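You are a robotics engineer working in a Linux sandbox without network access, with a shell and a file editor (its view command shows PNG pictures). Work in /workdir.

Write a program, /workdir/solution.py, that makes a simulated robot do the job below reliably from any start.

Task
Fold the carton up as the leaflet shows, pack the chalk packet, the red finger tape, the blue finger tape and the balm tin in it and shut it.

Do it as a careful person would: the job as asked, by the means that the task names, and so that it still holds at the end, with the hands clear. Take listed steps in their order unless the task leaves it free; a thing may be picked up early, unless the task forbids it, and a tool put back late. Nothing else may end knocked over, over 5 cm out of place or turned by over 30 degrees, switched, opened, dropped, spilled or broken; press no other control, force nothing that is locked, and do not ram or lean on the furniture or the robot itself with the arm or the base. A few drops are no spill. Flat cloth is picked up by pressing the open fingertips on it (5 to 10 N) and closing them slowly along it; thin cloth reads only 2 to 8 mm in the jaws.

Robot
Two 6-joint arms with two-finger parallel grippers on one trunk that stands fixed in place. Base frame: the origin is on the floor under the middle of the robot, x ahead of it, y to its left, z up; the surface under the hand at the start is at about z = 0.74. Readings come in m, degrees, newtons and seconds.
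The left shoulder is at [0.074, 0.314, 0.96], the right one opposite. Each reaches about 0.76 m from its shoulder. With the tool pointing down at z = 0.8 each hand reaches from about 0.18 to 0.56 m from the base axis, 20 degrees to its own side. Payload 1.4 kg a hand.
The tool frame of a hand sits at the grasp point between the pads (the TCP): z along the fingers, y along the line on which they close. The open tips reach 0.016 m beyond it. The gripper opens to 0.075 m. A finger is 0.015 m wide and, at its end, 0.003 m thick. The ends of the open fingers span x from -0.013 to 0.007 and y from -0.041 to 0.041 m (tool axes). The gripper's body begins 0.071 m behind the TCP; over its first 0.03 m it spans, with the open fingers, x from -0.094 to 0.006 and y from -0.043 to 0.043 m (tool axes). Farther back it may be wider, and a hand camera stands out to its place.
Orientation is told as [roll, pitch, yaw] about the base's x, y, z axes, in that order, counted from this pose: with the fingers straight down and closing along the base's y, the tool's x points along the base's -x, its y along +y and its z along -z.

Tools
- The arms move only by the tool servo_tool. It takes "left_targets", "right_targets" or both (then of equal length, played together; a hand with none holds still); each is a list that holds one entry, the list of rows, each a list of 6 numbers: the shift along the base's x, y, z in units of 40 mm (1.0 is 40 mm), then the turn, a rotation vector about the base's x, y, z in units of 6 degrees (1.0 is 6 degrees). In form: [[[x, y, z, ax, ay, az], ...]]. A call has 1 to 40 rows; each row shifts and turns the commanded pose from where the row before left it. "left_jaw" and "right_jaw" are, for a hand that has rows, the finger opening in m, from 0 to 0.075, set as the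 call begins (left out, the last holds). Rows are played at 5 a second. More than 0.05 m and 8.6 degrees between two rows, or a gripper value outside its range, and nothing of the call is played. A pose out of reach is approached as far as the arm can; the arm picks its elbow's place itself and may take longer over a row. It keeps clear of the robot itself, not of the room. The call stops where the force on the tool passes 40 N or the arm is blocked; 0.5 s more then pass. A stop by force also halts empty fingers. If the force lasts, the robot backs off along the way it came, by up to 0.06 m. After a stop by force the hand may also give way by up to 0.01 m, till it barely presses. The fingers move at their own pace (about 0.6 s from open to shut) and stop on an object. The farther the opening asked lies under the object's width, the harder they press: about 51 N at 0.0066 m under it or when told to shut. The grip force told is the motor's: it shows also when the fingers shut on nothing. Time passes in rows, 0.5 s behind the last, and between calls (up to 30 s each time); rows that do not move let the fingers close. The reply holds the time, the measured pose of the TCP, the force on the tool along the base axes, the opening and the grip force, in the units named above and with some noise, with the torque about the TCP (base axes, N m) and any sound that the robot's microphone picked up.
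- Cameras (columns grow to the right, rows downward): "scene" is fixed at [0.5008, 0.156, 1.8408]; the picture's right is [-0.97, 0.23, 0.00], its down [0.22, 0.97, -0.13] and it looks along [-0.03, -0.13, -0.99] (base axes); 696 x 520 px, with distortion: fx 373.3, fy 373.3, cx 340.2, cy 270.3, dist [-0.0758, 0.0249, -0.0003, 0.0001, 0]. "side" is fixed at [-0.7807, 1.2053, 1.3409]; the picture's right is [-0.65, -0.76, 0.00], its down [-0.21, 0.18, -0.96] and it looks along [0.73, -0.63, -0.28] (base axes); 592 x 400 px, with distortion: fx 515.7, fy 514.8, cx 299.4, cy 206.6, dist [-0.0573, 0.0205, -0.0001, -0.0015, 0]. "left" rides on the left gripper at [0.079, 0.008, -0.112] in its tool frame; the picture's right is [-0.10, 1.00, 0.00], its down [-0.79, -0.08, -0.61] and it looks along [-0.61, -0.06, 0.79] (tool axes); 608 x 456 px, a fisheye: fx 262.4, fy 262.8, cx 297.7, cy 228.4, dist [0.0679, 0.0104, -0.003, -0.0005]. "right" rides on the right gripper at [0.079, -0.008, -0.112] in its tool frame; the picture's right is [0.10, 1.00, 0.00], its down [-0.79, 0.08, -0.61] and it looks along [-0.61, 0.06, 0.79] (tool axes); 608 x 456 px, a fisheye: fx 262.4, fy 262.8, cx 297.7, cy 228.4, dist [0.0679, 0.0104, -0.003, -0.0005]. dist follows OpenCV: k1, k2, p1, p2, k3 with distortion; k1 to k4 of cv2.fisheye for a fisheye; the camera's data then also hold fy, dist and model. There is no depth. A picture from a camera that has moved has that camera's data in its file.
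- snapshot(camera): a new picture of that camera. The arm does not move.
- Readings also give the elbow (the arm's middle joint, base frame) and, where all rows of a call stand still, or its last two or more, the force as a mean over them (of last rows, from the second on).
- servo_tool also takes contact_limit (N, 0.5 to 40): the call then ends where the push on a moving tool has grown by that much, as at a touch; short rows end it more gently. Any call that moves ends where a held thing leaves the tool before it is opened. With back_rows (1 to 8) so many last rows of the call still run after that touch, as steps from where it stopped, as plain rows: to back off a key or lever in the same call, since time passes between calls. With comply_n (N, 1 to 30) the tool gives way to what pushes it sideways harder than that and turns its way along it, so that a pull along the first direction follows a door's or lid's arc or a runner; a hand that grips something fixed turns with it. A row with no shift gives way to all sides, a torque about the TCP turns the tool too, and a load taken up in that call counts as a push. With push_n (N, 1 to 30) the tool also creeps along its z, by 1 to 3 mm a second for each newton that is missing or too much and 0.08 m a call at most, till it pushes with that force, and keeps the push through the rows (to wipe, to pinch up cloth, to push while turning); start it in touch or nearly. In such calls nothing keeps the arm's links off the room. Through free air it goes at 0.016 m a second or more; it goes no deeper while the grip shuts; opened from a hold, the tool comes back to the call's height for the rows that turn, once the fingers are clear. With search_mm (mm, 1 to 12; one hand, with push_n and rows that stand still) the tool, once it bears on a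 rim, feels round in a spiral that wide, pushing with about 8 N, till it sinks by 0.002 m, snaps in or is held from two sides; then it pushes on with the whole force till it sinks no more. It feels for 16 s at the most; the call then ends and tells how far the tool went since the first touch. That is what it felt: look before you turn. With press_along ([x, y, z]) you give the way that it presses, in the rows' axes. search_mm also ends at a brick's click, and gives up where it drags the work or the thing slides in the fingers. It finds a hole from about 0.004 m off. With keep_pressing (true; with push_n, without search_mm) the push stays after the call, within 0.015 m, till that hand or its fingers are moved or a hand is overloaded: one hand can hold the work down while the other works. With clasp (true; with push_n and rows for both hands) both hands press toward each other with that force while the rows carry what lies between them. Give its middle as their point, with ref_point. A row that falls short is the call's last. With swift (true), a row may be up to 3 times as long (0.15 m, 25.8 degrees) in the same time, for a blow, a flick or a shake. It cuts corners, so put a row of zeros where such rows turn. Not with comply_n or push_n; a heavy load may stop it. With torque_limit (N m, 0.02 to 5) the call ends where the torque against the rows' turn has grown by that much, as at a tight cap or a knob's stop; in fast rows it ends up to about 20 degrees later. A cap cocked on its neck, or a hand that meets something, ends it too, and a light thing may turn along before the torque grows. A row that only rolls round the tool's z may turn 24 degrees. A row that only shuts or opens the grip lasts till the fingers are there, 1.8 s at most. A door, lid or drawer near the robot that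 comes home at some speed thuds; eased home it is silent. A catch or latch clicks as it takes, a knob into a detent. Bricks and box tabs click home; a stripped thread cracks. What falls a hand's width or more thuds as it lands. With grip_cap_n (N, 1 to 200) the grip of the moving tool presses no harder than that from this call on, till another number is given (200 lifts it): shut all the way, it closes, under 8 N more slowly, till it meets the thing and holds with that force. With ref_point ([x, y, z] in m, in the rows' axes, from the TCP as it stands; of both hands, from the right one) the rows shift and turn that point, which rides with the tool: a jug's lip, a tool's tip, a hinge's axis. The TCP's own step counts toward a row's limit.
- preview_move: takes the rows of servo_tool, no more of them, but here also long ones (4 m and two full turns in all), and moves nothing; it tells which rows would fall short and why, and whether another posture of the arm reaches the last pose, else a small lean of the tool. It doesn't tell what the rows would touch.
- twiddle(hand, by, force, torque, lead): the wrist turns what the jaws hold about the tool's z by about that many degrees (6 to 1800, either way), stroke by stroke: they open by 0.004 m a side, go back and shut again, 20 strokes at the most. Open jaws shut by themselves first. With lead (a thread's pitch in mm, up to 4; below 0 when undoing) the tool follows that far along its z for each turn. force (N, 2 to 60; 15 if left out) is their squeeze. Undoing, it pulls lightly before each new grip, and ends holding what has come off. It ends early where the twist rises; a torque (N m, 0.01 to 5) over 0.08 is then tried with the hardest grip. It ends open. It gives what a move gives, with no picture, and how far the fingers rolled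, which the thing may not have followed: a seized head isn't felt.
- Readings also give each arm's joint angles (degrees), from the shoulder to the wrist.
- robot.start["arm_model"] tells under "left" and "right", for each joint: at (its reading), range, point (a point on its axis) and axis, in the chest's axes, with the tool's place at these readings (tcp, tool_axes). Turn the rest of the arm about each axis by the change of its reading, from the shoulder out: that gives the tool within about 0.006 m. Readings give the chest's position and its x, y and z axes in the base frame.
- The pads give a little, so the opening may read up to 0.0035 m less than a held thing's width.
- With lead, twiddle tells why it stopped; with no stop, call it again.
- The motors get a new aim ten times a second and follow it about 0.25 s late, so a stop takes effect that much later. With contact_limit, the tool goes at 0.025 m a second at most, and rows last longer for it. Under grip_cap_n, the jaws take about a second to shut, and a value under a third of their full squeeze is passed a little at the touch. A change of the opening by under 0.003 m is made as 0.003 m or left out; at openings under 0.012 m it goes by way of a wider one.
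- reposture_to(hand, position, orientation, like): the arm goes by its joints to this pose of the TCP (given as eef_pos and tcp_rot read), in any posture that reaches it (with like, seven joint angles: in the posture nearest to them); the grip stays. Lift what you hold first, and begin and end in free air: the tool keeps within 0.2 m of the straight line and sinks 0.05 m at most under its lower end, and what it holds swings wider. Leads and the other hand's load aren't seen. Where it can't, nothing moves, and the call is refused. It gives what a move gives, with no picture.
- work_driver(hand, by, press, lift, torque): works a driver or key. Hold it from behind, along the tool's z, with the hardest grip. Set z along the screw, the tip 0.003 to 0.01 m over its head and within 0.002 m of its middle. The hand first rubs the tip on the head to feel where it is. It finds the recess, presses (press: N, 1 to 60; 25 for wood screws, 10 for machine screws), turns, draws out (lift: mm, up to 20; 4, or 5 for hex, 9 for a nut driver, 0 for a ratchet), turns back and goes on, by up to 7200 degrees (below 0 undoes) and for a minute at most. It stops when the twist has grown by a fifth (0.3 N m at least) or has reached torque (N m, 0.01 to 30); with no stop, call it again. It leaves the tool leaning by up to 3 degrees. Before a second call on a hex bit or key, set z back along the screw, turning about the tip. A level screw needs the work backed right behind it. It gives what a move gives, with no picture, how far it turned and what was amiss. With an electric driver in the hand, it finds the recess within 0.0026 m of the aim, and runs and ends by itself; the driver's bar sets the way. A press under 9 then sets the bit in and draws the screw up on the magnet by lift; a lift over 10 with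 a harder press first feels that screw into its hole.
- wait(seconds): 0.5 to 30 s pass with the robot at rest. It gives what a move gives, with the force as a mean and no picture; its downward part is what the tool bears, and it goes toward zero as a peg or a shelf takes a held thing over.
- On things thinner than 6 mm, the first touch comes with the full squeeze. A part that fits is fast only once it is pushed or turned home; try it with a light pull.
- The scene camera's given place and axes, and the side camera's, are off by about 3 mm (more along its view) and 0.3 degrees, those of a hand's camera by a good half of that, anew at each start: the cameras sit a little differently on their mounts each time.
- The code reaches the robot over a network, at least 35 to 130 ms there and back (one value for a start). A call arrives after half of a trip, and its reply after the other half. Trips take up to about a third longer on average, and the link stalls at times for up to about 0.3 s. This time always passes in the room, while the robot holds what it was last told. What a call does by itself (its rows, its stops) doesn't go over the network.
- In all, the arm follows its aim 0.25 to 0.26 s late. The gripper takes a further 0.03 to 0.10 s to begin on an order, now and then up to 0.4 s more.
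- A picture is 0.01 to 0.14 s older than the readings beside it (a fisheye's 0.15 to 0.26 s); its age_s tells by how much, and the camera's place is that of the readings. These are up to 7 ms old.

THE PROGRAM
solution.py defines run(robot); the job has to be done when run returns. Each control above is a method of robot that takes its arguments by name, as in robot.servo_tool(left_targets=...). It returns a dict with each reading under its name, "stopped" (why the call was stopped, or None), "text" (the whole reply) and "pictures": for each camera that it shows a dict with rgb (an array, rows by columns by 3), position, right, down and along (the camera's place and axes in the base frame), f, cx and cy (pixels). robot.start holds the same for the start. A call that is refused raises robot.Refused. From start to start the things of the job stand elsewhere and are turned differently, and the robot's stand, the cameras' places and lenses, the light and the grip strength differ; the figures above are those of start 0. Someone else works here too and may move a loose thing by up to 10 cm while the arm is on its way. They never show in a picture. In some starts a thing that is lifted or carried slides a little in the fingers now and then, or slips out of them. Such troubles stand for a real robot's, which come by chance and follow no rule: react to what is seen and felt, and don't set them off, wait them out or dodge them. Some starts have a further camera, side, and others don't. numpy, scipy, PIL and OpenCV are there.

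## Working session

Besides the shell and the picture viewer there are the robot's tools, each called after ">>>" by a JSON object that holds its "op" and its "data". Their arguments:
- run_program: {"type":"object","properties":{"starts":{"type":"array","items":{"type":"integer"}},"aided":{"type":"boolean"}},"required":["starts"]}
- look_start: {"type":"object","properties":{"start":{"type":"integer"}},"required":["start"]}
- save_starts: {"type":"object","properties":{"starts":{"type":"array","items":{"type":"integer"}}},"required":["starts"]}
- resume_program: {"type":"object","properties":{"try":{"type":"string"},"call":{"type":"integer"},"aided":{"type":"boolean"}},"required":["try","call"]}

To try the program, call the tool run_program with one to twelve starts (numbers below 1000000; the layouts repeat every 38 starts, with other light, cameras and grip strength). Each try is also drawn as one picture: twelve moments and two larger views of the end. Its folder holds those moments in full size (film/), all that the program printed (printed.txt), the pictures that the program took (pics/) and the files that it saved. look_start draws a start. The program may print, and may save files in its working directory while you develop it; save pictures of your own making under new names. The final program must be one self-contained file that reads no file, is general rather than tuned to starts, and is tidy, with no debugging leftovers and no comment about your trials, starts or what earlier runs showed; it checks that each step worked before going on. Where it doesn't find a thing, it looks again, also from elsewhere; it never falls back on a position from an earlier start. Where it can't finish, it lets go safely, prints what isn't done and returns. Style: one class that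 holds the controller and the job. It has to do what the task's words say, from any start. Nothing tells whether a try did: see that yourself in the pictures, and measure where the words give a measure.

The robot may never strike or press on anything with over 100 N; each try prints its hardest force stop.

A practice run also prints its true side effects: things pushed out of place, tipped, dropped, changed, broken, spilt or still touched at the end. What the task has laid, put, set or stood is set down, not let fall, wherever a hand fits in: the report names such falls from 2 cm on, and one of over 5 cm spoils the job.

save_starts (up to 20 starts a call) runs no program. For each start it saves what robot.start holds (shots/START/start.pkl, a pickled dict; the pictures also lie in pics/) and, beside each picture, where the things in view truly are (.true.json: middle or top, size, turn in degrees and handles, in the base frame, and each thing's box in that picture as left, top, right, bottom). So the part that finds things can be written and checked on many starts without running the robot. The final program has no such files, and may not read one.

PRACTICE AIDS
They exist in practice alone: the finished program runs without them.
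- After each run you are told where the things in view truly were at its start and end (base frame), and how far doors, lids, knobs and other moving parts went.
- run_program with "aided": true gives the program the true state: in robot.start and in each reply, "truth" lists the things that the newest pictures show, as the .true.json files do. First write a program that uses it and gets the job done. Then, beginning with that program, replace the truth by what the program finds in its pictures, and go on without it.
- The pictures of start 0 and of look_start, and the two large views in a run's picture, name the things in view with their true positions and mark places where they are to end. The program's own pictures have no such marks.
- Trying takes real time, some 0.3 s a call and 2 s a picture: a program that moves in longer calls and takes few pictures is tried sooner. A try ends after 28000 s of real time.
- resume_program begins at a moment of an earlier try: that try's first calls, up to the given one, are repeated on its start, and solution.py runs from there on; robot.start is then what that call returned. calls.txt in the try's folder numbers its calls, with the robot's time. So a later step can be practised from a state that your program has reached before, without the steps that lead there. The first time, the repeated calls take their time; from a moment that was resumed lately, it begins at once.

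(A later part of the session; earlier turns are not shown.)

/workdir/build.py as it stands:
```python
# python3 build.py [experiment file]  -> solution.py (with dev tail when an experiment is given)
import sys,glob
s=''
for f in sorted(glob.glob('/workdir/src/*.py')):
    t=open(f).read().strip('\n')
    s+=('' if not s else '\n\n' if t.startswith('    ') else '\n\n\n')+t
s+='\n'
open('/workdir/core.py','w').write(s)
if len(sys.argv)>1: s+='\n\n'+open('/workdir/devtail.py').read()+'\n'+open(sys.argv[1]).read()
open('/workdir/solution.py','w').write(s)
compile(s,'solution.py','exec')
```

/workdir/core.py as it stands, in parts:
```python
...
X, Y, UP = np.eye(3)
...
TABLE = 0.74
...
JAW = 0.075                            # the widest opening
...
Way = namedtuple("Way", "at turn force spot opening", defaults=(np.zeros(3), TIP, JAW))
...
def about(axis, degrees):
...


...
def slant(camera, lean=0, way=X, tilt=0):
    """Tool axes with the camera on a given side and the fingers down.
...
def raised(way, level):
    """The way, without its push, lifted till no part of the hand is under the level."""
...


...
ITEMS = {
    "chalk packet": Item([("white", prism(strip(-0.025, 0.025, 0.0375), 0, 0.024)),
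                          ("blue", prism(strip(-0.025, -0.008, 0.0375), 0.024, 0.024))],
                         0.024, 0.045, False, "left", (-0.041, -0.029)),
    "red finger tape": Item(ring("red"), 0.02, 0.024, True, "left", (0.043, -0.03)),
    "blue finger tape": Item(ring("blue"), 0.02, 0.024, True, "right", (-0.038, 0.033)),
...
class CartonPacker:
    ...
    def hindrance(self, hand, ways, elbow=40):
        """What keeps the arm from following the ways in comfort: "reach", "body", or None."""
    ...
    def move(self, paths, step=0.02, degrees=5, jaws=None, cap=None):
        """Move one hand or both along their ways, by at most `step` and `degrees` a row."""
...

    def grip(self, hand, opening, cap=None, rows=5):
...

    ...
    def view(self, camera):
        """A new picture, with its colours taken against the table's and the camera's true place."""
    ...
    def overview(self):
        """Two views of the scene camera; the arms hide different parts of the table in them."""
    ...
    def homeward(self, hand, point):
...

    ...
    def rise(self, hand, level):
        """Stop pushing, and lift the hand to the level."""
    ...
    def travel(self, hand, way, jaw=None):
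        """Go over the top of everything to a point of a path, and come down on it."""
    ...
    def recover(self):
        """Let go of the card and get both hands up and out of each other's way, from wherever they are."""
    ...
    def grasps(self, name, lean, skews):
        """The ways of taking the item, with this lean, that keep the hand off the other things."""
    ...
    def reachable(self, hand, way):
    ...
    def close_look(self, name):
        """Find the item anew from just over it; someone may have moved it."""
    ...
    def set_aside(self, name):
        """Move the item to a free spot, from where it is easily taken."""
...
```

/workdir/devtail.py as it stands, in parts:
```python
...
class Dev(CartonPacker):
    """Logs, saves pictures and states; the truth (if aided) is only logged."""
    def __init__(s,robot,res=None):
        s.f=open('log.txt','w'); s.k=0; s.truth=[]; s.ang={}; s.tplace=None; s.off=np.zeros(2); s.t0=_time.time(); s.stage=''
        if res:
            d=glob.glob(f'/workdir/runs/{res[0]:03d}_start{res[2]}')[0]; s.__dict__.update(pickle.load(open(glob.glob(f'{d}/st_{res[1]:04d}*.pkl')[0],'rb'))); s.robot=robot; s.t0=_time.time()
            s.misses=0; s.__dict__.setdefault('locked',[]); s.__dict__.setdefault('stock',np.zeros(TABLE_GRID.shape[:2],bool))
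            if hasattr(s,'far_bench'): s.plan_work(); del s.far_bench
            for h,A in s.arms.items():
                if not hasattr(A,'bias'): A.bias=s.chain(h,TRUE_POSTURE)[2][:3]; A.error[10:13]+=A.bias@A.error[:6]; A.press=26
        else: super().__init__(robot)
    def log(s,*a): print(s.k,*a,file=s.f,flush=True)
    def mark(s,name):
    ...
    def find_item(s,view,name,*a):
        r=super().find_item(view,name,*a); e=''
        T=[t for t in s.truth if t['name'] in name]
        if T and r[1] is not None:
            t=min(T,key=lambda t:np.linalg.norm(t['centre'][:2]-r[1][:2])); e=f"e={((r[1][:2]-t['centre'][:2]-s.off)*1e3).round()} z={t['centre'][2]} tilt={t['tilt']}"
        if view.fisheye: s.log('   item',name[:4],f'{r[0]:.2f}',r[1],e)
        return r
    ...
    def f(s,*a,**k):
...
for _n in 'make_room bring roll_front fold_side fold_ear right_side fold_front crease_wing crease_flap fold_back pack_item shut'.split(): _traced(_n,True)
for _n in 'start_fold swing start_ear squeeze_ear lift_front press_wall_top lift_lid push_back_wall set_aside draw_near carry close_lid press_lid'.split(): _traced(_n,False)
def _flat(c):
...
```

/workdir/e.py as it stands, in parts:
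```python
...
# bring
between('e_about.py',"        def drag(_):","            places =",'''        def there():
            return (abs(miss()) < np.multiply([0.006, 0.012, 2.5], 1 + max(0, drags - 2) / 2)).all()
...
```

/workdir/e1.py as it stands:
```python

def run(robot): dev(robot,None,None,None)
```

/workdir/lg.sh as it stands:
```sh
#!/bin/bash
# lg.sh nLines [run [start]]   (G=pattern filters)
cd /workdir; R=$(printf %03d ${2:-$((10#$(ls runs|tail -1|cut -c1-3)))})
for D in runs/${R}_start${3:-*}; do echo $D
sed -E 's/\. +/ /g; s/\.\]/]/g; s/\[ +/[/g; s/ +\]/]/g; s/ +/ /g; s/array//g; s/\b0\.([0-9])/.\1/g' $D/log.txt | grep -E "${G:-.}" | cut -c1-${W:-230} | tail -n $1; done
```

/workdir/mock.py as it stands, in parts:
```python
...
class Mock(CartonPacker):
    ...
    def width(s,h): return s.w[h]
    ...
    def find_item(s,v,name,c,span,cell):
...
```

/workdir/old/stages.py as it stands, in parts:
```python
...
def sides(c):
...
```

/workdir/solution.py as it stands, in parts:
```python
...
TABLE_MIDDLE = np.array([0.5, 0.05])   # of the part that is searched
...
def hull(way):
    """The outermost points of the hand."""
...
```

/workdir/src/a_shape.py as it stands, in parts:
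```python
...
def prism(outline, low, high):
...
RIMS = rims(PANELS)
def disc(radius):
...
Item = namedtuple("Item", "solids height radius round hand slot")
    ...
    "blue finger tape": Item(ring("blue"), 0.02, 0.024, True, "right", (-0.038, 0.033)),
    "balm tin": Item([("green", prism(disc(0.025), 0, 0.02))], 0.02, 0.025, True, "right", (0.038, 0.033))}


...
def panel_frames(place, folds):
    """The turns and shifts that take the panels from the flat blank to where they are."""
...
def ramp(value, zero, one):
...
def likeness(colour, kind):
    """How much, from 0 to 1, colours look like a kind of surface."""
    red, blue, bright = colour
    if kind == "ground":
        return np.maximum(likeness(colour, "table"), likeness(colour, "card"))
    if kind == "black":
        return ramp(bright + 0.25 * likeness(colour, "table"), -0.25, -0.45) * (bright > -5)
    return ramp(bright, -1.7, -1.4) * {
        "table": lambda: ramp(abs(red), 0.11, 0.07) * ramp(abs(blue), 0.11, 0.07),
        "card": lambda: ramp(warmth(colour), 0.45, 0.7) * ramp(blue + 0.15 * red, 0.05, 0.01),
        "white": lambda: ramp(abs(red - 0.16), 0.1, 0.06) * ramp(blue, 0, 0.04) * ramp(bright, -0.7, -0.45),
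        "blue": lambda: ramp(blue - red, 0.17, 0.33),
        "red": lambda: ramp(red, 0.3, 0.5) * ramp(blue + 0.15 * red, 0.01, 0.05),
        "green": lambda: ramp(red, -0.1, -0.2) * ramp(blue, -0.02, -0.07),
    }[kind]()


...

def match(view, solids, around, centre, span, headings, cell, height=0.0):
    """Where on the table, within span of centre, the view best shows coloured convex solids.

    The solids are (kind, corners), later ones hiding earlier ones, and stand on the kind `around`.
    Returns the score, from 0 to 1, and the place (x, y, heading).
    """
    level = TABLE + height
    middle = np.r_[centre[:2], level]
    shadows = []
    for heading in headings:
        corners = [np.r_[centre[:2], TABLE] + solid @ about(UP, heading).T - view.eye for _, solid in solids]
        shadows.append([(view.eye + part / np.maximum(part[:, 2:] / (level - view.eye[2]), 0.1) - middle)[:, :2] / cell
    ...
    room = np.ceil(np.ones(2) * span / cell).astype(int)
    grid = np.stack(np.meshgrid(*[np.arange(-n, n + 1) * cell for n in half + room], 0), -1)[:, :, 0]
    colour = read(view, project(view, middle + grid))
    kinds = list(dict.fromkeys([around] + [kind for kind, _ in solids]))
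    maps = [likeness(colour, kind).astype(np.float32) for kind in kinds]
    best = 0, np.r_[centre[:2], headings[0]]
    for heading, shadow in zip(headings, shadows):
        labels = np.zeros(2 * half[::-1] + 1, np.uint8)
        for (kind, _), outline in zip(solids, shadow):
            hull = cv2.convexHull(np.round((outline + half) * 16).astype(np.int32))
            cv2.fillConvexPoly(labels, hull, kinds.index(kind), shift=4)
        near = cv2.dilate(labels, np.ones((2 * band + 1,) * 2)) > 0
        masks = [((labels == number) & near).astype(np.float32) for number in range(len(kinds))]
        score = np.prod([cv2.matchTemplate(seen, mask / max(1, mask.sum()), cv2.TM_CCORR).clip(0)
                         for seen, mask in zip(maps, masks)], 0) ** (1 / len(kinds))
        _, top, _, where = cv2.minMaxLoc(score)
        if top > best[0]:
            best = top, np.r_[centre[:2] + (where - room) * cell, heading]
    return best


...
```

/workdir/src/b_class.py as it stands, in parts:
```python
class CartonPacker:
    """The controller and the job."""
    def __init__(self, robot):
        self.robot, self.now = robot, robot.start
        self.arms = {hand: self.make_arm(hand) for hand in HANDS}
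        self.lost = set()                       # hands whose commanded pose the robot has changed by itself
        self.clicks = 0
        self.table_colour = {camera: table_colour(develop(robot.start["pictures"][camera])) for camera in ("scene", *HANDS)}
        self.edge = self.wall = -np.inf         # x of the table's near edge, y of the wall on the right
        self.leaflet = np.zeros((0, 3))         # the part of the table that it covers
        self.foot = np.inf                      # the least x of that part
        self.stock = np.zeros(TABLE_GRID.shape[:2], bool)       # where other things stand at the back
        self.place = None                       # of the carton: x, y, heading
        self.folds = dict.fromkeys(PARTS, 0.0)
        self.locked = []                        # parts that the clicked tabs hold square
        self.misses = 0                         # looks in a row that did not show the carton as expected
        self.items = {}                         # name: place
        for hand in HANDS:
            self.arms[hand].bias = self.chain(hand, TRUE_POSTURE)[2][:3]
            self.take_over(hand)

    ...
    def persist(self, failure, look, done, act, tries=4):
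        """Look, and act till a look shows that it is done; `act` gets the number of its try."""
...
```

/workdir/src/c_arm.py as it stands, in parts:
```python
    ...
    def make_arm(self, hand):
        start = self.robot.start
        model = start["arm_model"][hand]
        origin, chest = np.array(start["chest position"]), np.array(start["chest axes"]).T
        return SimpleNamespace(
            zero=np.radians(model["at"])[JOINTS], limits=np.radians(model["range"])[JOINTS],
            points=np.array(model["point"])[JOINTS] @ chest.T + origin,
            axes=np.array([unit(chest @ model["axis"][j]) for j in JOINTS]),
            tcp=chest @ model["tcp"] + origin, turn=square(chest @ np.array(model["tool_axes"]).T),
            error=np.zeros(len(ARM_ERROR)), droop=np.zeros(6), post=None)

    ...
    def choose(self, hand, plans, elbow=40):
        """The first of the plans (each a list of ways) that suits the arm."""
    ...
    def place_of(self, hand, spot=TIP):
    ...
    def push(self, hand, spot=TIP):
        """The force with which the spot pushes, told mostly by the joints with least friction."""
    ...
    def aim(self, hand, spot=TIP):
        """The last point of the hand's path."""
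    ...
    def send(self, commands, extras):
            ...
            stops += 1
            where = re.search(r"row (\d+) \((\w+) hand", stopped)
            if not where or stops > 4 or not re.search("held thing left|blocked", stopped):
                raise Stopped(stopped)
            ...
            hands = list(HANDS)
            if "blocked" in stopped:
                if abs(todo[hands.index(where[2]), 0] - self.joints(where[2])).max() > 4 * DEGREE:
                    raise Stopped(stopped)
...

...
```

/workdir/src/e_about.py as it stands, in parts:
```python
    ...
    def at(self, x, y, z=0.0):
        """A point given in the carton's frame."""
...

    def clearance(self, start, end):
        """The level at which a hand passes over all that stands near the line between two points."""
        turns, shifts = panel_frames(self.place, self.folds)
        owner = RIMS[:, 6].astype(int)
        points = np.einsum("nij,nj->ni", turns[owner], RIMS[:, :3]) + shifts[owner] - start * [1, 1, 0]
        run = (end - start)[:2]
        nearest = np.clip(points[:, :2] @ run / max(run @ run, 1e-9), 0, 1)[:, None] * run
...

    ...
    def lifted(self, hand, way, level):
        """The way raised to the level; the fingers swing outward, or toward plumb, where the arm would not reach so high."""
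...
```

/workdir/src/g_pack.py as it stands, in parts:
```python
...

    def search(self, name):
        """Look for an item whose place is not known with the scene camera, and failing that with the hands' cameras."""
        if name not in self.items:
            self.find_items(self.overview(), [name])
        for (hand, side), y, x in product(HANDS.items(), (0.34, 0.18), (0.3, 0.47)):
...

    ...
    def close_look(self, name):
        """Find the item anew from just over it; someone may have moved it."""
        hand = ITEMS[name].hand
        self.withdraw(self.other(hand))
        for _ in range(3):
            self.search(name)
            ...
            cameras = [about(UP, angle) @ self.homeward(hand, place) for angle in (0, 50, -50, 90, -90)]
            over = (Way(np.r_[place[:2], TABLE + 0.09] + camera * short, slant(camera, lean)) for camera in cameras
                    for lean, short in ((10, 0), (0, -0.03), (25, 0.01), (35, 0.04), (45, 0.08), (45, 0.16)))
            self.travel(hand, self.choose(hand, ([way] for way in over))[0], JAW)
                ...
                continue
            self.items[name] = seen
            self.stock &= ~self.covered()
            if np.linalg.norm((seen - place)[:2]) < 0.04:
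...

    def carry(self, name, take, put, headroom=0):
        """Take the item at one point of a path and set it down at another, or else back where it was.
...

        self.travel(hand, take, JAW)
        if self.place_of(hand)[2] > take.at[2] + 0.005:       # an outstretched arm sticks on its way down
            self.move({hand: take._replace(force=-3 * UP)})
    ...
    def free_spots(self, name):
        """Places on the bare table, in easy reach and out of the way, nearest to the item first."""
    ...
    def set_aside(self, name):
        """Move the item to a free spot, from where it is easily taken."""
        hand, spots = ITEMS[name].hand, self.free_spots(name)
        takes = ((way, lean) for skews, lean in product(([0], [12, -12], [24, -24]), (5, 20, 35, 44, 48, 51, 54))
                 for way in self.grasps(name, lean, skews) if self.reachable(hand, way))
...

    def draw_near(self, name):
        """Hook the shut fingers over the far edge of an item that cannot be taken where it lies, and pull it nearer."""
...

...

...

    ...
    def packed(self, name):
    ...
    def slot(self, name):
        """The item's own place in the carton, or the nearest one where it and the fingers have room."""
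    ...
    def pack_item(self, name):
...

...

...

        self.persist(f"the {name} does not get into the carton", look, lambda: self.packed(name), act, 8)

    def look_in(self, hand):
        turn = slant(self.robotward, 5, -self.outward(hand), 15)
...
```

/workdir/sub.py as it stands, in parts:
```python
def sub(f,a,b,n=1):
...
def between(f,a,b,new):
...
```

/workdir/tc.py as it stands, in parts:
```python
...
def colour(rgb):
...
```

```bash
cd /workdir && ls -d runs/15[1-6]_*; for D in runs/15[4-6]_*; do echo $D; ls $D | grep st_ | tail -6 | tr '\n' ' '; echo; done; grep -A14 "pack_item chalk" runs/154_start317/log.txt | cut -c1-200; cat src/h_shut.py | head -50
```

```text
runs/151_start301
runs/151_start303
runs/152_start303
runs/153_start310
runs/153_start311
runs/153_start312
runs/153_start313
runs/153_start314
runs/153_start315
runs/153_start316
runs/153_start317
runs/153_start318
runs/153_start319
runs/154_start317
runs/155_start317
runs/156_start317
runs/154_start317
st_1210.pkl st_1256.pkl st_1294.pkl st_1341.pkl st_1385.pkl st_1644.pkl 
runs/155_start317

runs/156_start317

1210 #### pack_item chalk packet t=1270 real=1192
1223   le [0.415 0.06 ] 180.7 q=0.78 e=[-0.8 -2.5 -0.3]
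1223    item chal 0.00 None 
1228    item chal 0.93 [  0.638   0.264 220.   ] e=[4. 2.] z=0.752 tilt=0
1230  > carry chalk packet
1256   le [0.416 0.061] 181.0 q=0.79 e=[ 0.2 -1.1 -0. ]
1256    item chal 0.86 [  0.371   0.031 180.   ] e=[ 1. -3.] z=0.755 tilt=0
1256 #### pack_item red finger tape t=1316 real=1229
1261   le [0.416 0.061] 180.9 q=0.78 e=[ 0.6 -1.2 -0.1]
1261    item red  0.00 None 
1266    item red  0.90 [0.593 0.435 0.   ] e=[-0.  3.] z=0.75 tilt=0
1268  > carry red finger tape
1294   le [0.417 0.062] 181.1 q=0.78 e=[ 0.9 -0.4  0.1]
1294    item red  0.96 [0.463 0.029 0.   ] e=[ 3. -1.] z=0.753 tilt=0
1294 #### pack_item blue finger tape t=1355 real=1259
    # ------------------------------------------------------------------ shutting

    def shut(self):
        unsure = {}

        def look():
            self.withdraw(self.back)
            turn = slant(self.robotward, 5, self.lidward, 35)
            self.inside = self.peer(self.front, Way(self.at(0.05 * self.near, -0.1, 0.13), turn), unsure)

        def closed():
            return self.folds["back wall"] + self.folds["lid"]

        def covered():
            top = np.array([[self.at(x, y, 0.05) for x in np.arange(-0.08, 0.08, 0.004)] for y in np.arange(-0.07, 0.07, 0.004)])
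            return likeness(read(self.inside, project(self.inside, top)), "blue").mean() < 0.01

        def act(_):
            unsure.update({"back wall": (32, 92), "lid": (0, 96)})
            if closed() < 158:
                self.close_lid()
            self.press_lid()
            self.folds.update({"back wall": 88, "lid": 94, "flap": 85})

        self.persist("the lid does not stay shut", look, lambda: closed() > 176 and covered(), act, 5)

    def close_lid(self):
        """The back hand folds the lid over between its fingers; the front one leads the flap in behind the wall."""
        front, back, lidward = self.front, self.back, self.lidward

        def pushing(wall, lid, distance, tilt):
            at, inward = self.on_lid(wall, lid, distance)
            turn = slant(self.robotward, 0, -lidward, tilt)
            return Way(at, turn, spot=finger(turn, -lidward, JAW + 0.002)), inward

        def backing(wall, opening=0, tilt=56):
            turn, inward = slant(self.robotward, 0, -lidward, tilt), rising(lidward, wall + 90)
            at = self.at(0, 0.0815, CARD / 2) + rising(lidward, wall) * 0.038 - inward * 0.003
            return Way(at, turn, spot=finger(turn, lidward, opening + 0.002)), inward

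        def guiding(y, z):
            return Way(self.at(0, y, z), slant(self.robotward, 0, lidward, 17))

        wall, lid = self.folds["back wall"], self.folds["lid"]
        self.hold(front, (-0.055 * self.near, -0.079, 0.053), 55, 20, inward=3, nearer=(0, 0.02, 0.04))
        if lid < 25:
            opening, steps = JAW, [pushing(angle, 5, 0.125, 45) for angle in (wall, 55, 70, 80, 90) if angle >= wall]
            steps += [pushing(90, *step) for step in ((20, 0.12, 45), (34, 0.11, 39), (44, 0.085, 32), (52, 0.066, 29))]
        else:       # a lid that is bent already would catch its wings behind the ears, so the wall itself is pushed up
            opening, steps = 0, [backing(angle) for angle in np.linspace(wall, 87, 5)]
```

```bash
cd /workdir && cat > x_extra.py <<'E'
def upend(c,name,spot,lean=-40,high=None):
    item=ITEMS[name]; hand=item.hand
    c.close_look(name)
    take=next((w for w in c.grasps(name,44,[0]) if c.reachable(hand,w)),None)
    if take is None:
        c.set_aside(name); c.close_look(name); take=next(w for w in c.grasps(name,44,[0]) if c.reachable(hand,w))
    high=high or (0.026 if item.round else 0.039)
    puts=[Way(np.r_[spot,TABLE+high],slant(about(UP,a)@c.homeward(hand,np.r_[spot,0]),lean)) for a in (60,-60,90,-90,30,-30,120,-120,0)]
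    put=next(w for w in puts if not c.hindrance(hand,[raised(w,TABLE+.08),w],30))
    c.travel(hand,take,JAW); c.grip(hand,0,cap=14,rows=7); c.rise(hand,TABLE+.1); c.move({hand:raised(put,TABLE+.1)}); c.move({hand:put},step=.008)
    c.grip(hand,JAW,cap=200); c.rise(hand,TABLE+.1); c.items[name]=np.r_[spot,0]
    return put
def shots(c,name):
    hand=ITEMS[name].hand; p=c.items[name]
    for a,lean,z in (0,10,.09),(60,10,.09),(-60,25,.09),(0,20,.17):
        w=Way(np.r_[p[:2],TABLE+z],slant(about(UP,a)@c.homeward(hand,p),lean))
        if not c.hindrance(hand,[w]):
            c.travel(hand,w,JAW); c.view(hand)
            c.log('shot',c.file,name,[(t['name'],t['centre'],t['tilt'],t['yaw']) for t in c.truth if t['name'] in name and np.linalg.norm(t['centre'][:2]-p[:2])<.1])
def exp1(robot):
    c=Dev(robot,(154,1210,'317'))
    try:
        c.log(c.items)
        for name,spot in ('red finger tape',(.36,.42)),('chalk packet',(.45,.29)),('blue finger tape',(.36,-.42)),('balm tin',(.47,-.33)):
            try:
                upend(c,name,np.array(spot)); shots(c,name)
            except Exception as x: c.log('EXC',name,repr(x),[(f.name,f.lineno) for f in traceback.extract_tb(x.__traceback__)]); c.recover()
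        c.overview(); c.mark('end')
    except Exception as x: c.log('EXC',[(f.name,f.lineno) for f in traceback.extract_tb(x.__traceback__)],repr(x))
E
cat x_extra.py > e1.py; echo "def run(robot): exp1(robot)" >> e1.py; python3 build.py e1.py
```

```text
(no output)
```

>>> {"op": "resume_program", "data": {"try": "154_start317", "call": 1210, "aided": true}}

```text
start 317: the program ran to its end; ended at 1483 s after 186 calls; force stops 0; side effects: none; picture: runs/158_start317/film.png
truly, at the start (base frame, m): carton middle [0.461, 0.008, 0.741], turned 152.0 degrees; chalk packet middle [0.629, 0.253, 0.752], turned -139.0 degrees; carton inside top [0.46, 0.006, 0.743], turned 152.0 degrees; finger tape middle [0.589, 0.423, 0.75], turned 62.0 degrees; finger tape middle [0.525, -0.35, 0.75], turned 165.0 degrees; balm tin middle [0.452, -0.462, 0.75], turned -152.0 degrees; carton lid flap middle [0.317, -0.26, 0.741], turned to 0.0 degrees (shut 90.0, open 0.0); carton lid middle [0.363, -0.175, 0.741], turned to -0.0 degrees (shut 90.0, open 0.0); carton left lid wing middle [0.459, -0.23, 0.741], turned to 0.0 degrees (shut 90.0, open 0.0); carton right lid wing middle [0.264, -0.125, 0.741], turned to 0.0 degrees (shut 90.0, open 0.0); carton right front ear middle [0.405, 0.16, 0.741], turned to -0.0 degrees (shut 90.0, open 0.0)
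truly, at the end (base frame, m): carton middle [0.393, 0.099, 0.741], turned -176.0 degrees; chalk packet middle [0.445, 0.29, 0.777], turned 87.0 degrees; carton inside top [0.393, 0.097, 0.743], turned -176.0 degrees; finger tape middle [0.358, 0.413, 0.764], turned 172.0 degrees; finger tape middle [0.355, -0.428, 0.764], turned 128.0 degrees; balm tin middle [0.492, -0.338, 0.765], turned -5.0 degrees; carton wall top middle [0.387, 0.177, 0.791], turned to 89.9 degrees (shut 90.0, open 0.0); carton right front ear middle [0.32, 0.172, 0.766], turned to 89.6 degrees (shut 90.0, open 0.0); carton lid flap middle [0.411, -0.144, 0.883], turned to 52.7 degrees (shut 90.0, open 0.0); carton front wall middle [0.386, 0.18, 0.766], turned to 89.4 degrees (shut 90.0, open 0.0); carton inner wall middle [0.387, 0.173, 0.766], turned to 89.3 degrees (shut 90.0, open 0.0); carton left front ear middle [0.454, 0.182, 0.766], turned to 89.6 degrees (shut 90.0, open 0.0); carton right lid wing middle [0.314, -0.081, 0.834], turned to 90.4 degrees (shut 90.0, open 0.0); carton right side middle [0.296, 0.091, 0.766], turned to 89.8 degrees (shut 90.0, open 0.0); carton lid middle [0.407, -0.083, 0.817], turned to -0.6 degrees (shut 90.0, open 0.0); carton left side middle [0.489, 0.106, 0.766], turned to 89.4 degrees (shut 90.0, open 0.0)
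truly, parts that move: carton lid flap turns from 90 (shut) to 0 (open) degrees: 0 at the start, 0 to 107.2 on the way, 52.7 at the end; carton lid turns from 90 (shut) to 0 (open) degrees: -0 at the start, -1.4 to 9 on the way, -0.6 at the end; carton left lid wing turns from 90 (shut) to 0 (open) degrees: 0 at the start, 0 to 172 on the way, 96.5 at the end; carton right lid wing turns from 90 (shut) to 0 (open) degrees: 0 at the start, 0 to 172 on the way, 90.4 at the end; carton right front ear turns from 90 (shut) to 0 (open) degrees: -0 at the start, -72.8 to 165.1 on the way, 89.6 at the end; carton right side turns from 90 (shut) to 0 (open) degrees: 0 at the start, 0 to 159 on the way, 89.8 at the end; carton right back ear turns from 90 (shut) to 0 (open) degrees: 0 at the start, -72.8 to 163.4 on the way, 85.6 at the end; carton back wall turns from 90 (shut) to 0 (open) degrees: -0 at the start, -0.1 to 89.7 on the way, 37.1 at the end
```

```bash
cd /workdir; cp solution.py exp_158.py; cp good_156.py solution.py; G='shot|EXC|item' ./lg.sh 40 158 | cut -c1-170; python3 - <<'E'
import re,glob
from PIL import Image
D='runs/158_start317/'
fs=[l.split()[2] for l in open(D+'log.txt') if ' shot ' in l]
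sc=sorted(glob.glob(D+'p*sc.png'))[-1]
W=Image.new('RGB',(400*4,300*4))
for i,f in enumerate(fs[:15]):
    im=Image.open(D+f+'.png').convert('RGB').crop((170,30,440,232))
    W.paste(im.resize((400,300),Image.LANCZOS),((i%4)*400,(i//4)*300))
W.paste(Image.open(sc).convert('RGB').crop((160,130,520,400)).resize((400,300),Image.LANCZOS),(1200,900))
W.save('v.png')
E
```

```text
runs/158_start317
1223 item red .90 [.594 .435 0] e=[1 3] z=.75 tilt=0
1244 shot p1244le red finger tape [('finger tape', [.358, .413, .764], 90, 172.0)]
1249 shot p1249le red finger tape [('finger tape', [.358, .413, .764], 90, 172.0)]
1254 shot p1254le red finger tape [('finger tape', [.358, .413, .764], 90, 172.0)]
1259 shot p1259le red finger tape [('finger tape', [.358, .413, .764], 90, 172.0)]
1264 item chal .93 [.636 .26 220] e=[2 -2] z=.752 tilt=0
1285 shot p1285le chalk packet [('chalk packet', [.445, .29, .777], 90, 87.0)]
1290 shot p1290le chalk packet [('chalk packet', [.445, .29, .777], 90, 87.0)]
1295 shot p1295le chalk packet [('chalk packet', [.445, .29, .777], 90, 87.0)]
1300 shot p1300le chalk packet [('chalk packet', [.445, .29, .777], 90, 87.0)]
1307 item blue .89 [.553 -.343 0] e=[2 1] z=.75 tilt=0
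1328 shot p1328ri blue finger tape [('finger tape', [.355, -.428, .764], 90, 128.0)]
1333 shot p1333ri blue finger tape [('finger tape', [.355, -.428, .764], 90, 128.0)]
1338 shot p1338ri blue finger tape [('finger tape', [.355, -.428, .764], 90, 128.0)]
1343 shot p1343ri blue finger tape [('finger tape', [.355, -.428, .764], 90, 128.0)]
1348 item balm .87 [.458 -.453 0] e=[1 -0] z=.75 tilt=0
1369 shot p1369ri balm tin [('balm tin', [.492, -.338, .765], 90, -5.0)]
1374 shot p1374ri balm tin [('balm tin', [.492, -.338, .765], 90, -5.0)]
1379 shot p1379ri balm tin [('balm tin', [.492, -.338, .765], 90, -5.0)]
1384 shot p1384ri balm tin [('balm tin', [.492, -.338, .765], 90, -5.0)]
```

View /workdir/v.png

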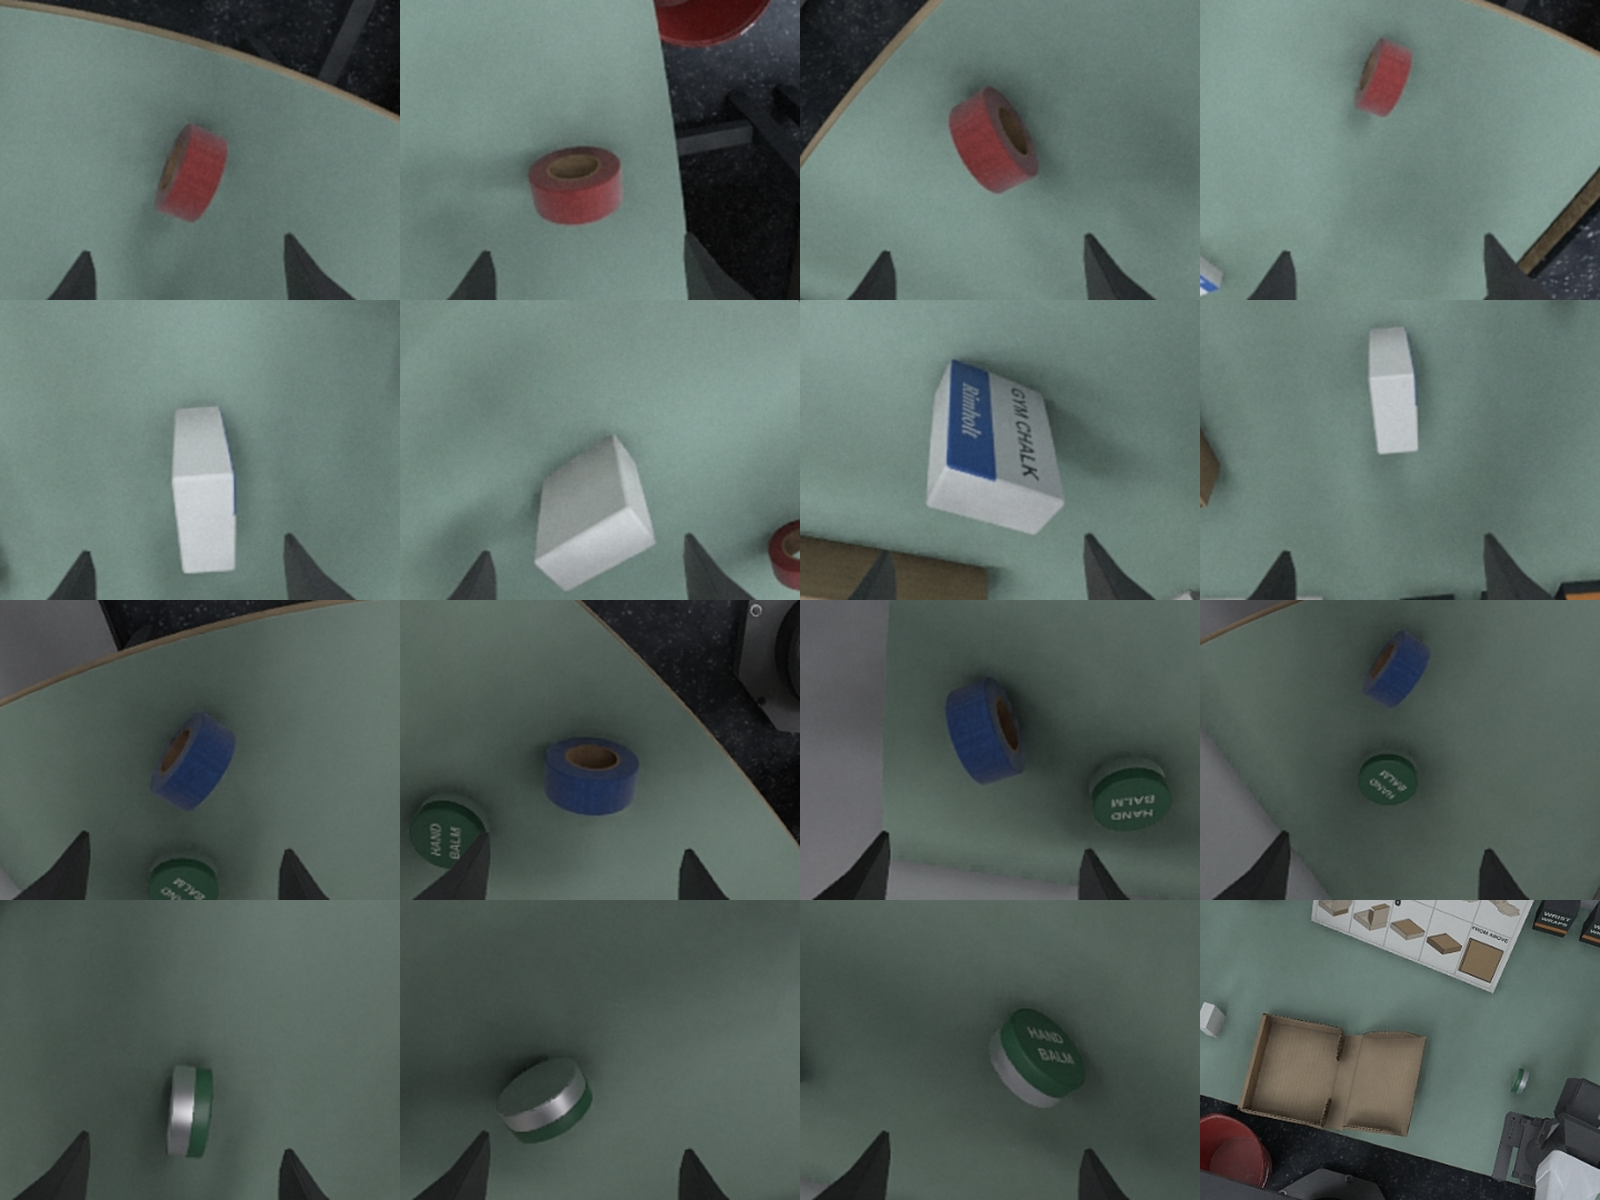

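```bash
cd /workdir && rm -rf src_156 && cp -r src src_156 && sed -n 1,22p src/a_shape.py && grep -n "\.solids\|\.height\|\.round\|find_item" src/*.py mock.py | cut -c1-150
```

```text
# The blank, as it lies flat: x runs across it, y toward the lid, from the middle of the base.
# A panel hangs on its parent by a crease that lies `crease` metres `outward` from that middle.
Panel = namedtuple("Panel", "parent outward crease width outline")
CARD = 0.003
SIDE_NAMES = {1: "right", -1: "left"}
# Where a crease is worked: a point on it, the way out over the flat card, the card's width, the camera's side.
Crease = namedtuple("Crease", "at out width camera")


def strip(start, end, half_width, half_end=None):
    half_end = half_end or half_width
    return [(-half_width, start), (half_width, start), (half_end, end), (-half_end, end)]


def blank():
    panels = {
        "base": Panel(None, Y, 0, 0, strip(-0.0815, 0.0815, 0.0965)),
        "front wall": Panel("base", -Y, 0.0815, 0.0492, strip(-0.0815, -0.1307, 0.0965)),
        "wall top": Panel("front wall", -Y, 0.1307, 0.0067, strip(-0.1307, -0.1374, 0.094)),
        "inner wall": Panel("wall top", -Y, 0.1374, 0.0466, strip(-0.1374, -0.1845, 0.094, 0.091)),
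        "back wall": Panel("base", Y, 0.0815, 0.049, strip(0.0815, 0.1304, 0.0965)),
        "lid": Panel("back wall", Y, 0.1304, 0.153, strip(0.1304, 0.2835, 0.092)),
src/a_shape.py:241:            hull = cv2.convexHull(np.round((outline + half) * 16).astype(np.int32))
src/c_arm.py:182:                    raise Fault(f"the {hand} hand cannot reach {at.round(3)}")
src/d_see.py:121:    def find_item(self, view, name, centre, span, cell):
src/d_see.py:124:        score, place = match(view, item.solids, "ground", centre, span,
src/d_see.py:125:                             [0] if item.round else np.arange(0, 360, 10), cell, item.height)
src/d_see.py:127:            return match(view, item.solids, "ground", place, 3 * cell,
src/d_see.py:128:                         place[2] + ([0] if item.round else np.arange(-8, 9, 2)), cell / 2, item.height)
src/d_see.py:131:    def find_items(self, views, names):
src/d_see.py:133:            score, place = max((self.find_item(view, name, TABLE_MIDDLE, (0.36, 0.62), 0.003) for view in views),
src/d_see.py:149:        self.find_items(views, ITEMS)
src/g_pack.py:38:            self.find_items(self.overview(), [name])
src/g_pack.py:43:                self.find_items([self.view(hand)], [name])
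src/g_pack.py:51:        if item.round:
src/g_pack.py:82:            seen = self.find_item(self.view(hand), name, place, 0.13, 0.002)[1]
src/g_pack.py:168:        pull = homeward if item.round else max([*axes, *-axes], key=homeward.dot)
src/g_pack.py:169:        depth = (item.solids[0][1][:, :2] @ axes @ pull).max()
src/g_pack.py:170:        hook = np.r_[place[:2], TABLE + item.height - 0.008] - pull * (depth + 0.017)
src/g_pack.py:190:        if item.round:
src/g_pack.py:192:        return np.linalg.norm((offsets - item.solids[0][1].max(0)[:2]).clip(0), axis=1)
src/g_pack.py:210:            seen = self.find_item(self.inside, name, self.slot(name), 0.03, 0.001)[1]
src/g_pack.py:217:            for lean, swerve in product((8, 17, 26, 32, 38), (0, 25) if item.round else (0,)):
src/g_pack.py:218:                camera = self.outward(hand) * cos(swerve) + self.robotward * sin(swerve) if item.round else self.robotward
mock.py:46:                if not s.clear_of_room(W): s.warn('room',h[0],tcp.round(2))
mock.py:48:                if (tcp+GRIPPER_CORNERS@turn.T)[:,0].min()<CHEST_FRONT-.005: s.warn('chest',h[0],tcp.round(2))
mock.py:49:                if r[2]<np.radians(22): s.warn('stretch',h[0],tcp.round(2))
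mock.py:67:    def find_item(s,v,name,c,span,cell):
mock.py:68:        if v is not None: return super().find_item(v,name,c,span,cell)
```

```bash
cd /workdir && cat > ed.py <<'E'
from sub import *
sub('a_shape.py','''    "balm tin": Item([("green", prism(disc(0.025), 0, 0.02))], 0.02, 0.025, True, "right", (0.038, 0.033))}
''','''    "balm tin": Item([("mirror", prism(disc(0.025), 0, 0.011)), ("green", prism(disc(0.025), 0.011, 0.02))],
                     0.02, 0.025, True, "right", (0.038, 0.033))}

# How an item rests: its solids, the way its printed face looks, its height, and whether that is on an edge.
Lie = namedtuple("Lie", "solids face height stands")


def lies(item):
    """The item as it should lie, and then as it may land when it falls: face down, or on any edge."""
    edges = [about(Y, 90) @ about(UP, angle) for angle in ((0,) if item.round else (0, 90, 180, 270))]
    for number, turn in enumerate([np.eye(3), about(X, 180), *edges]):
        corners = np.vstack([solid for _, solid in item.solids]) @ turn.T
        low, high = corners.min(0), corners.max(0)
        foot = np.r_[(low + high)[:2] / 2, low[2]]
        yield Lie([(kind, solid @ turn.T - foot) for kind, solid in item.solids], turn @ UP, high[2] - low[2], number > 1)


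LIES = {name: list(lies(item)) for name, item in ITEMS.items()}
''')
sub('a_shape.py','''def match(view, solids, around, centre, span, headings, cell, height=0.0):''','''def match(view, solids, around, centre, span, headings, cell, height=0.0, face=UP):''')
sub('a_shape.py','''later ones hiding earlier ones, and stand on''','''stacked in the direction `face`, and stand on''')
sub('a_shape.py','''        for (kind, _), outline in zip(solids, shadow):
''','''        order = 1 if (view.eye - middle) @ about(UP, heading) @ face > 0 else -1
        for (kind, _), outline in list(zip(solids, shadow))[::order]:
''')
sub('a_shape.py','''        score = np.prod([cv2.matchTemplate(seen, mask / max(1, mask.sum()), cv2.TM_CCORR).clip(0)
                         for seen, mask in zip(maps, masks)], 0) ** (1 / len(kinds))
''','''        weights = [min(1, mask.sum() * cell ** 2 / 3e-4) * (kind != "mirror") for kind, mask in zip(kinds, masks)]
        score = np.prod([cv2.matchTemplate(seen, mask / max(1, mask.sum()), cv2.TM_CCORR).clip(0) ** weight
                         for seen, mask, weight in zip(maps, masks, weights)], 0) ** (1 / sum(weights))
''')
sub('a_shape.py','''        "green": lambda: ramp(red, -0.1, -0.2) * ramp(blue, -0.02, -0.07),
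''','''        "green": lambda: ramp(red, -0.1, -0.2) * ramp(blue, -0.02, -0.07),
        "mirror": lambda: 1,
''')
between('d_see.py','    def find_item(self','    def covered','''    def find_item(self, view, name, centre, span, cell):
        """How well the view shows the item within the span of the centre; its place; and how it lies."""
        def seek(centre, span, headings, cell):
            return match(view, lie.solids, "ground", centre, span, headings, cell, lie.height * (1 - lie.stands / 2), lie.face)

        found = [(0, None, None)]
        for lie in LIES[name] if name in self.dropped else LIES[name][:1]:
            turns = lie.stands or not ITEMS[name].round
            headings = np.arange(0, 360, 10) if turns else [0]
            score, place = seek(centre, span, headings, cell)
            if lie.stands and score > 0.4:      # the outline of a tall thing depends on where it stands
                score, place = seek(place, 0.025, headings, cell)
            if score > 0.6:
                found.append((*seek(place, 3 * cell, place[2] + (np.arange(-8, 9, 2) if turns else [0]), cell / 2), lie))
        return max(found, key=lambda entry: entry[0])

    def find_items(self, views, names, centre=TABLE_MIDDLE, span=(0.36, 0.62)):
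        for name in names:
            score, *found = max((self.find_item(view, name, centre, span, 0.003) for view in views),
                                key=lambda entry: entry[0])
            if score > 0.65:
                self.items[name], self.lies[name] = found

''')
sub('b_class.py','''        self.items = {}                         # name: place
''','''        self.items, self.lies = {}, {}          # name: its place, and how it lies there
        self.dropped = {}                       # name: where it left the fingers
''')
sub('c_arm.py','droop=np.zeros(6), post=None)','droop=np.zeros(6), post=None, emptied=None)')
sub('c_arm.py','''            if "blocked" in stopped:
''','''            if "blocked" not in stopped:
                self.arms[where[2]].emptied = self.place_of(where[2])
            else:
''')
sub('e_about.py','''    def clearance(self, start, end):
        """The level at which a hand passes over all that stands near the line between two points."""
        turns, shifts = panel_frames(self.place, self.folds)
        owner = RIMS[:, 6].astype(int)
        points = np.einsum("nij,nj->ni", turns[owner], RIMS[:, :3]) + shifts[owner] - start * [1, 1, 0]
''','''    def rim_points(self):
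        turns, shifts = panel_frames(self.place, self.folds)
        owner = RIMS[:, 6].astype(int)
        return np.einsum("nij,nj->ni", turns[owner], RIMS[:, :3]) + shifts[owner]

    def clearance(self, start, end):
        """The level at which a hand passes over all that stands near the line between two points."""
        points = self.rim_points() - start * [1, 1, 0]
''')
sub('g_pack.py','''    def search(self, name):
        """Look for an item whose place is not known with the scene camera, and failing that with the hands' cameras."""
        if name not in self.items:
''','''    def look_around(self, name, point):
        """Look for the item all round a point, from high over it and from three sides."""
        hand = ITEMS[name].hand
        for angle in 0, 55, -55:
            camera = about(UP, angle) @ self.homeward(hand, point)
            over = (raised(Way(point * [1, 1, 0] + camera * short, slant(camera, lean)), TABLE + 0.17)
                    for lean, short in ((10, 0), (25, 0.02), (35, 0.07), (45, 0.14)))
            way = next((way for way in over if not self.hindrance(hand, [way])), None)
            if way and name not in self.items:
                self.travel(hand, way, JAW)
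                self.find_items([self.view(hand)], [name], point, 0.17)

    def search(self, name):
        """Look for an item whose place is not known: where it fell, with the scene camera, with the hands' cameras."""
        if name not in self.items and name in self.dropped:
            self.look_around(name, self.dropped[name])
        if name not in self.items:
''')
sub('g_pack.py','''            over = (Way(np.r_[place[:2], TABLE + 0.09] + camera * short, slant(camera, lean)) for camera in cameras
''','''            point = np.r_[place[:2], max(TABLE + 0.09, self.clearance(place, place), TABLE + self.lies[name].height + 0.04)]
            over = (Way(point + camera * short, slant(camera, lean)) for camera in cameras
''')
sub('g_pack.py','''            seen = self.find_item(self.view(hand), name, place, 0.13, 0.002)[1]
''','''            _, seen, lie = self.find_item(self.view(hand), name, place, 0.13, 0.002)
''')
sub('g_pack.py','''            self.items[name] = seen
            self.stock''','''            self.items[name], self.lies[name] = seen, lie
            self.stock''')
between('g_pack.py','''        hand = ITEMS[name].hand

        def held():''','''        if self.place_of(hand)[2] > take.at[2] + 0.005''','''        hand, lie = ITEMS[name].hand, self.lies[name]

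        def held():
            return abs(self.width(hand) - (ITEMS[name].height if lie.stands else 0.049)) < 0.009

        def set_down(way, extra):
            self.rise(hand, take.at[2] + 0.024)
            level = self.clearance(self.aim(hand).at, way.at) + extra + 0.06 * lie.stands
            for step in self.lifted(hand, way, level), way:
                if held():
                    self.travel(hand, step)
            if held():
                self.items[name] = np.r_[way.at[:2], np.degrees(np.arctan2(way.turn[1, 1], way.turn[0, 1])) + 90]
            else:
                self.dropped[name] = self.arms[hand].emptied
                del self.items[name]
            self.grip(hand, self.width(hand) + 0.011 if held() else JAW, cap=200, rows=4)
            self.rise(hand, TABLE + 0.07)

        self.travel(hand, take, take.opening)
        self.arms[hand].emptied = take.at
''')
sub('g_pack.py','''        hand, spots = ITEMS[name].hand, self.free_spots(name)
        takes''','''        if self.lies[name].stands:
            return self.lay_down(name)
        hand, spots = ITEMS[name].hand, self.free_spots(name)
        takes''')
sub('g_pack.py','''    def draw_near(self, name):''','''    def lay_down(self, name):
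        """Take an item that stands on an edge by its faces to a free spot, and tip it over there, face up."""
        def awkward(way):
            return -way.turn[2, 2] * -0.02 - min(0.02, card.query(hull(way))[0].min())

        hand, lie, place = ITEMS[name].hand, self.lies[name], self.items[name]
        face, card, high = about(UP, place[2]) @ X, KDTree(self.rim_points()), TABLE + lie.height - 0.022
        takes = [Way(np.r_[place[:2], high], slant(sign * np.cross(UP, face), lean, face, tilt), opening=0.05)
                 for sign, lean, tilt in product((1, -1), (0, 15, 30, 45), (0, 12, -12, 24, -24))]
        take = next((way for way in sorted(takes, key=awkward) if self.reachable(hand, way)), None)
        if take is None:
            return self.draw_near(name)
        lean = np.degrees(np.arctan2(take.turn[2, 0], -take.turn[2, 2]))
        plans = []
        for spot in self.free_spots(name):
            turn = slant(self.homeward(hand, spot), lean)
            over = -turn[:, 1] * np.sign(take.turn[:, 1] @ face)
            put = Way(np.r_[spot[:2], high] - 0.03 * over, turn)
            plans.append([put] + [put._replace(at=put.at + 0.012 * UP + way * over) for way in (0, 0.06)])
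        put, *push = self.choose(hand, plans, elbow=28)
        self.carry(name, take, put)
        if name in self.items:
            self.travel(hand, push[0], JAW)
            self.move({hand: push[1]}, step=0.005)
            self.items[name], self.lies[name] = np.r_[(push[0].at + push[1].at)[:2] / 2, 0], LIES[name][0]

    def draw_near(self, name):''')
sub('g_pack.py','''            seen = self.find_item(self.inside, name, self.slot(name), 0.03, 0.001)[1]
            if seen is None:
                self.close_look(name)
            else:
                self.items[name] = seen

        def act(_):
''','''            _, seen, lie = self.find_item(self.inside, name, self.slot(name), 0.03, 0.001)
            if seen is None:
                self.close_look(name)
            else:
                self.items[name], self.lies[name] = seen, lie

        def act(_):
            if self.lies[name].stands:
                return self.lay_down(name)
''')
sub('g_pack.py','''        self.persist(f"the {name} does not get into the carton", look, lambda: self.packed(name), act, 8)
''','''        self.persist(f"the {name} does not get into the carton", look,
                     lambda: self.packed(name) and not self.lies[name].stands, act, 8)
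''')
sub('g_pack.py','return -way.turn[2, 2] * -0.02 - min(0.02, card.query(hull(way))[0].min())','return 0.03 * way.turn[2, 2] - min(0.02, card.query(hull(way))[0].min())')
sub('/workdir/devtail.py',"s.misses=0; ","s.misses=0; s.__dict__.setdefault('dropped',{}); s.lies={k:LIES[k][0] for k in s.items}; ")
sub('/workdir/devtail.py',"s.log('   item',name[:4],f'{r[0]:.2f}',r[1],e)","s.log('   item',name[:4],f'{r[0]:.2f}',r[1],[i for i,l in enumerate(LIES[name]) if l is r[2]],e)")
sub('/workdir/devtail.py',"set_aside draw_near","set_aside lay_down look_around draw_near")
E
python3 ed.py && python3 build.py && cp good_156.py solution.py && sed -n 62,75p mock.py
cat > ti.py <<'E'
import sys,glob,pickle,cv2,numpy as np,core as C
from types import SimpleNamespace as S
np.set_printoptions(precision=3,suppress=True)
def load(f):
    d=pickle.load(open(f+'.pkl','rb')); rgb=cv2.imread(f+'.png')[...,::-1]
    v=S(**d['view']); light=np.log(cv2.GaussianBlur(rgb.astype(np.float32),(0,0),.7)+2)
    v.colour=np.dstack([light[...,0]-light[...,1],light[...,2]-light[...,1],light.mean(2)])-np.float32(d['table'])
    t=v.colour[(abs(v.colour)<[.06,.06,.8]).all(2)]
    if len(t)>3000: v.colour-=np.median(t,0)
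    return v,d
def scores(v,name,c,span,cell):
    o=[]; keep=C.LIES[name]
    for l in keep:
        C.LIES[name]=[l]; o.append(C.CartonPacker.find_item(S(dropped={name:1}),v,name,c,span,cell))
    C.LIES[name]=keep; return o
if __name__=='__main__':
  D=sys.argv[1]
  for l in open(D+'/log.txt'):
    if ' shot ' in l:
        f=l.split()[2]; name=' '.join(l.split('[')[0].split()[3:]); T=eval(l[l.index('['):])[0]
        v,d=load(D+'/'+f); c=np.r_[T[1][:2],0]+[.05,-.04,0]
        o=scores(v,name,c,.13,.002); b=max(o,key=lambda r:r[0])
        print(f,name[:4],[round(float(r[0]),2) for r in o],b[1] is not None and (((b[1][:2]-T[1][:2])*1e3).round(),b[1][2]),T[2:])
E
python3 ti.py runs/158_start317
```

```text
        return V
    def survey(s):
        super().survey(); s.edge=.16 if s.n in(4,9,25) else s.edge; s.ground=(TABLE_GRID[...,0]>s.edge)&(TABLE_GRID[...,0]<s.edge+.55)&(TABLE_GRID[...,1]>s.wall); s.place=s.true['carton'].copy(); s.items={k:s.true[k].copy() for k in ITEMS if k in s.true}
        if s.n==4: s.leaflet=TABLE_GRID[(TABLE_GRID[...,0]>.54)&(TABLE_GRID[...,0]<.75)&(abs(TABLE_GRID[...,1])<.22)]
        for k in ITEMS: s.items.setdefault(k,np.array([.33,.45,0]))
    def find_item(s,v,name,c,span,cell):
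        if v is not None: return super().find_item(v,name,c,span,cell)
        return (1,s.items[name]) if np.linalg.norm(s.items[name][:2]-c[:2])<span else (0,None)
    def calibrate(s,hand,spread):
        for k in range(12): s.move({hand:s.viewpoint(hand,spread,k<5)},step=.025,degrees=7)
        return True
    def recover(s):
        x=sys.exc_info()[1]
        if x and not(isinstance(x,OutOfReach) and traceback.extract_tb(x.__traceback__)[0].name=='act_or_slide'): s.warn('FAULT',x,[f.name for f in traceback.extract_tb(x.__traceback__)][2:5]); s.carrying=None
p1244le red  [0.6, 0.73, 0.87] (array([4., 9.]), np.float64(264.0)) (90, 172.0)
p1249le red  [0.66, 0.77, 0.88] (array([ 3., 10.]), np.float64(262.0)) (90, 172.0)
p1254le red  [0.0, 0.74, 0.85] (array([ 2., 10.]), np.float64(80.0)) (90, 172.0)
p1259le red  [0.0, 0.71, 0.86] (array([2., 8.]), np.float64(264.0)) (90, 172.0)
p1285le chal [0.0, 0.77, 0.94, 0.91, 0.95, 0.91] (array([2., 9.]), np.float64(86.0)) (90, 87.0)
p1290le chal [0.0, 0.8, 0.92, 0.81, 0.92, 0.81] (array([ 5., 11.]), np.float64(92.0)) (90, 87.0)
p1295le chal [0.6, 0.77, 0.83, 0.77, 0.9, 0.77] (array([ 4., 10.]), np.float64(86.0)) (90, 87.0)
p1300le chal [0.0, 0.74, 0.96, 0.91, 0.96, 0.91] (array([2., 9.]), np.float64(86.0)) (90, 87.0)
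p1328ri blue [0.0, 0.74, 0.86] (array([6., 8.]), np.float64(220.0)) (90, 128.0)
p1333ri blue [0.68, 0.78, 0.89] (array([ 6., 10.]), np.float64(218.0)) (90, 128.0)
p1338ri blue [0.62, 0.74, 0.86] (array([5., 8.]), np.float64(36.0)) (90, 128.0)
p1343ri blue [0.0, 0.72, 0.86] (array([5., 9.]), np.float64(222.0)) (90, 128.0)
p1369ri balm [0.0, 0.0, 0.8] (array([7., 9.]), np.float64(88.0)) (90, -5.0)
p1374ri balm [0.0, 0.58, 0.85] (array([ 7., 11.]), np.float64(84.0)) (90, -5.0)
p1379ri balm [0.75, 0.83, 0.89] (array([ 6., 23.]), np.float64(270.0)) (90, -5.0)
p1384ri balm [0.0, 0.0, 0.78] (array([5., 8.]), np.float64(86.0)) (90, -5.0)
```

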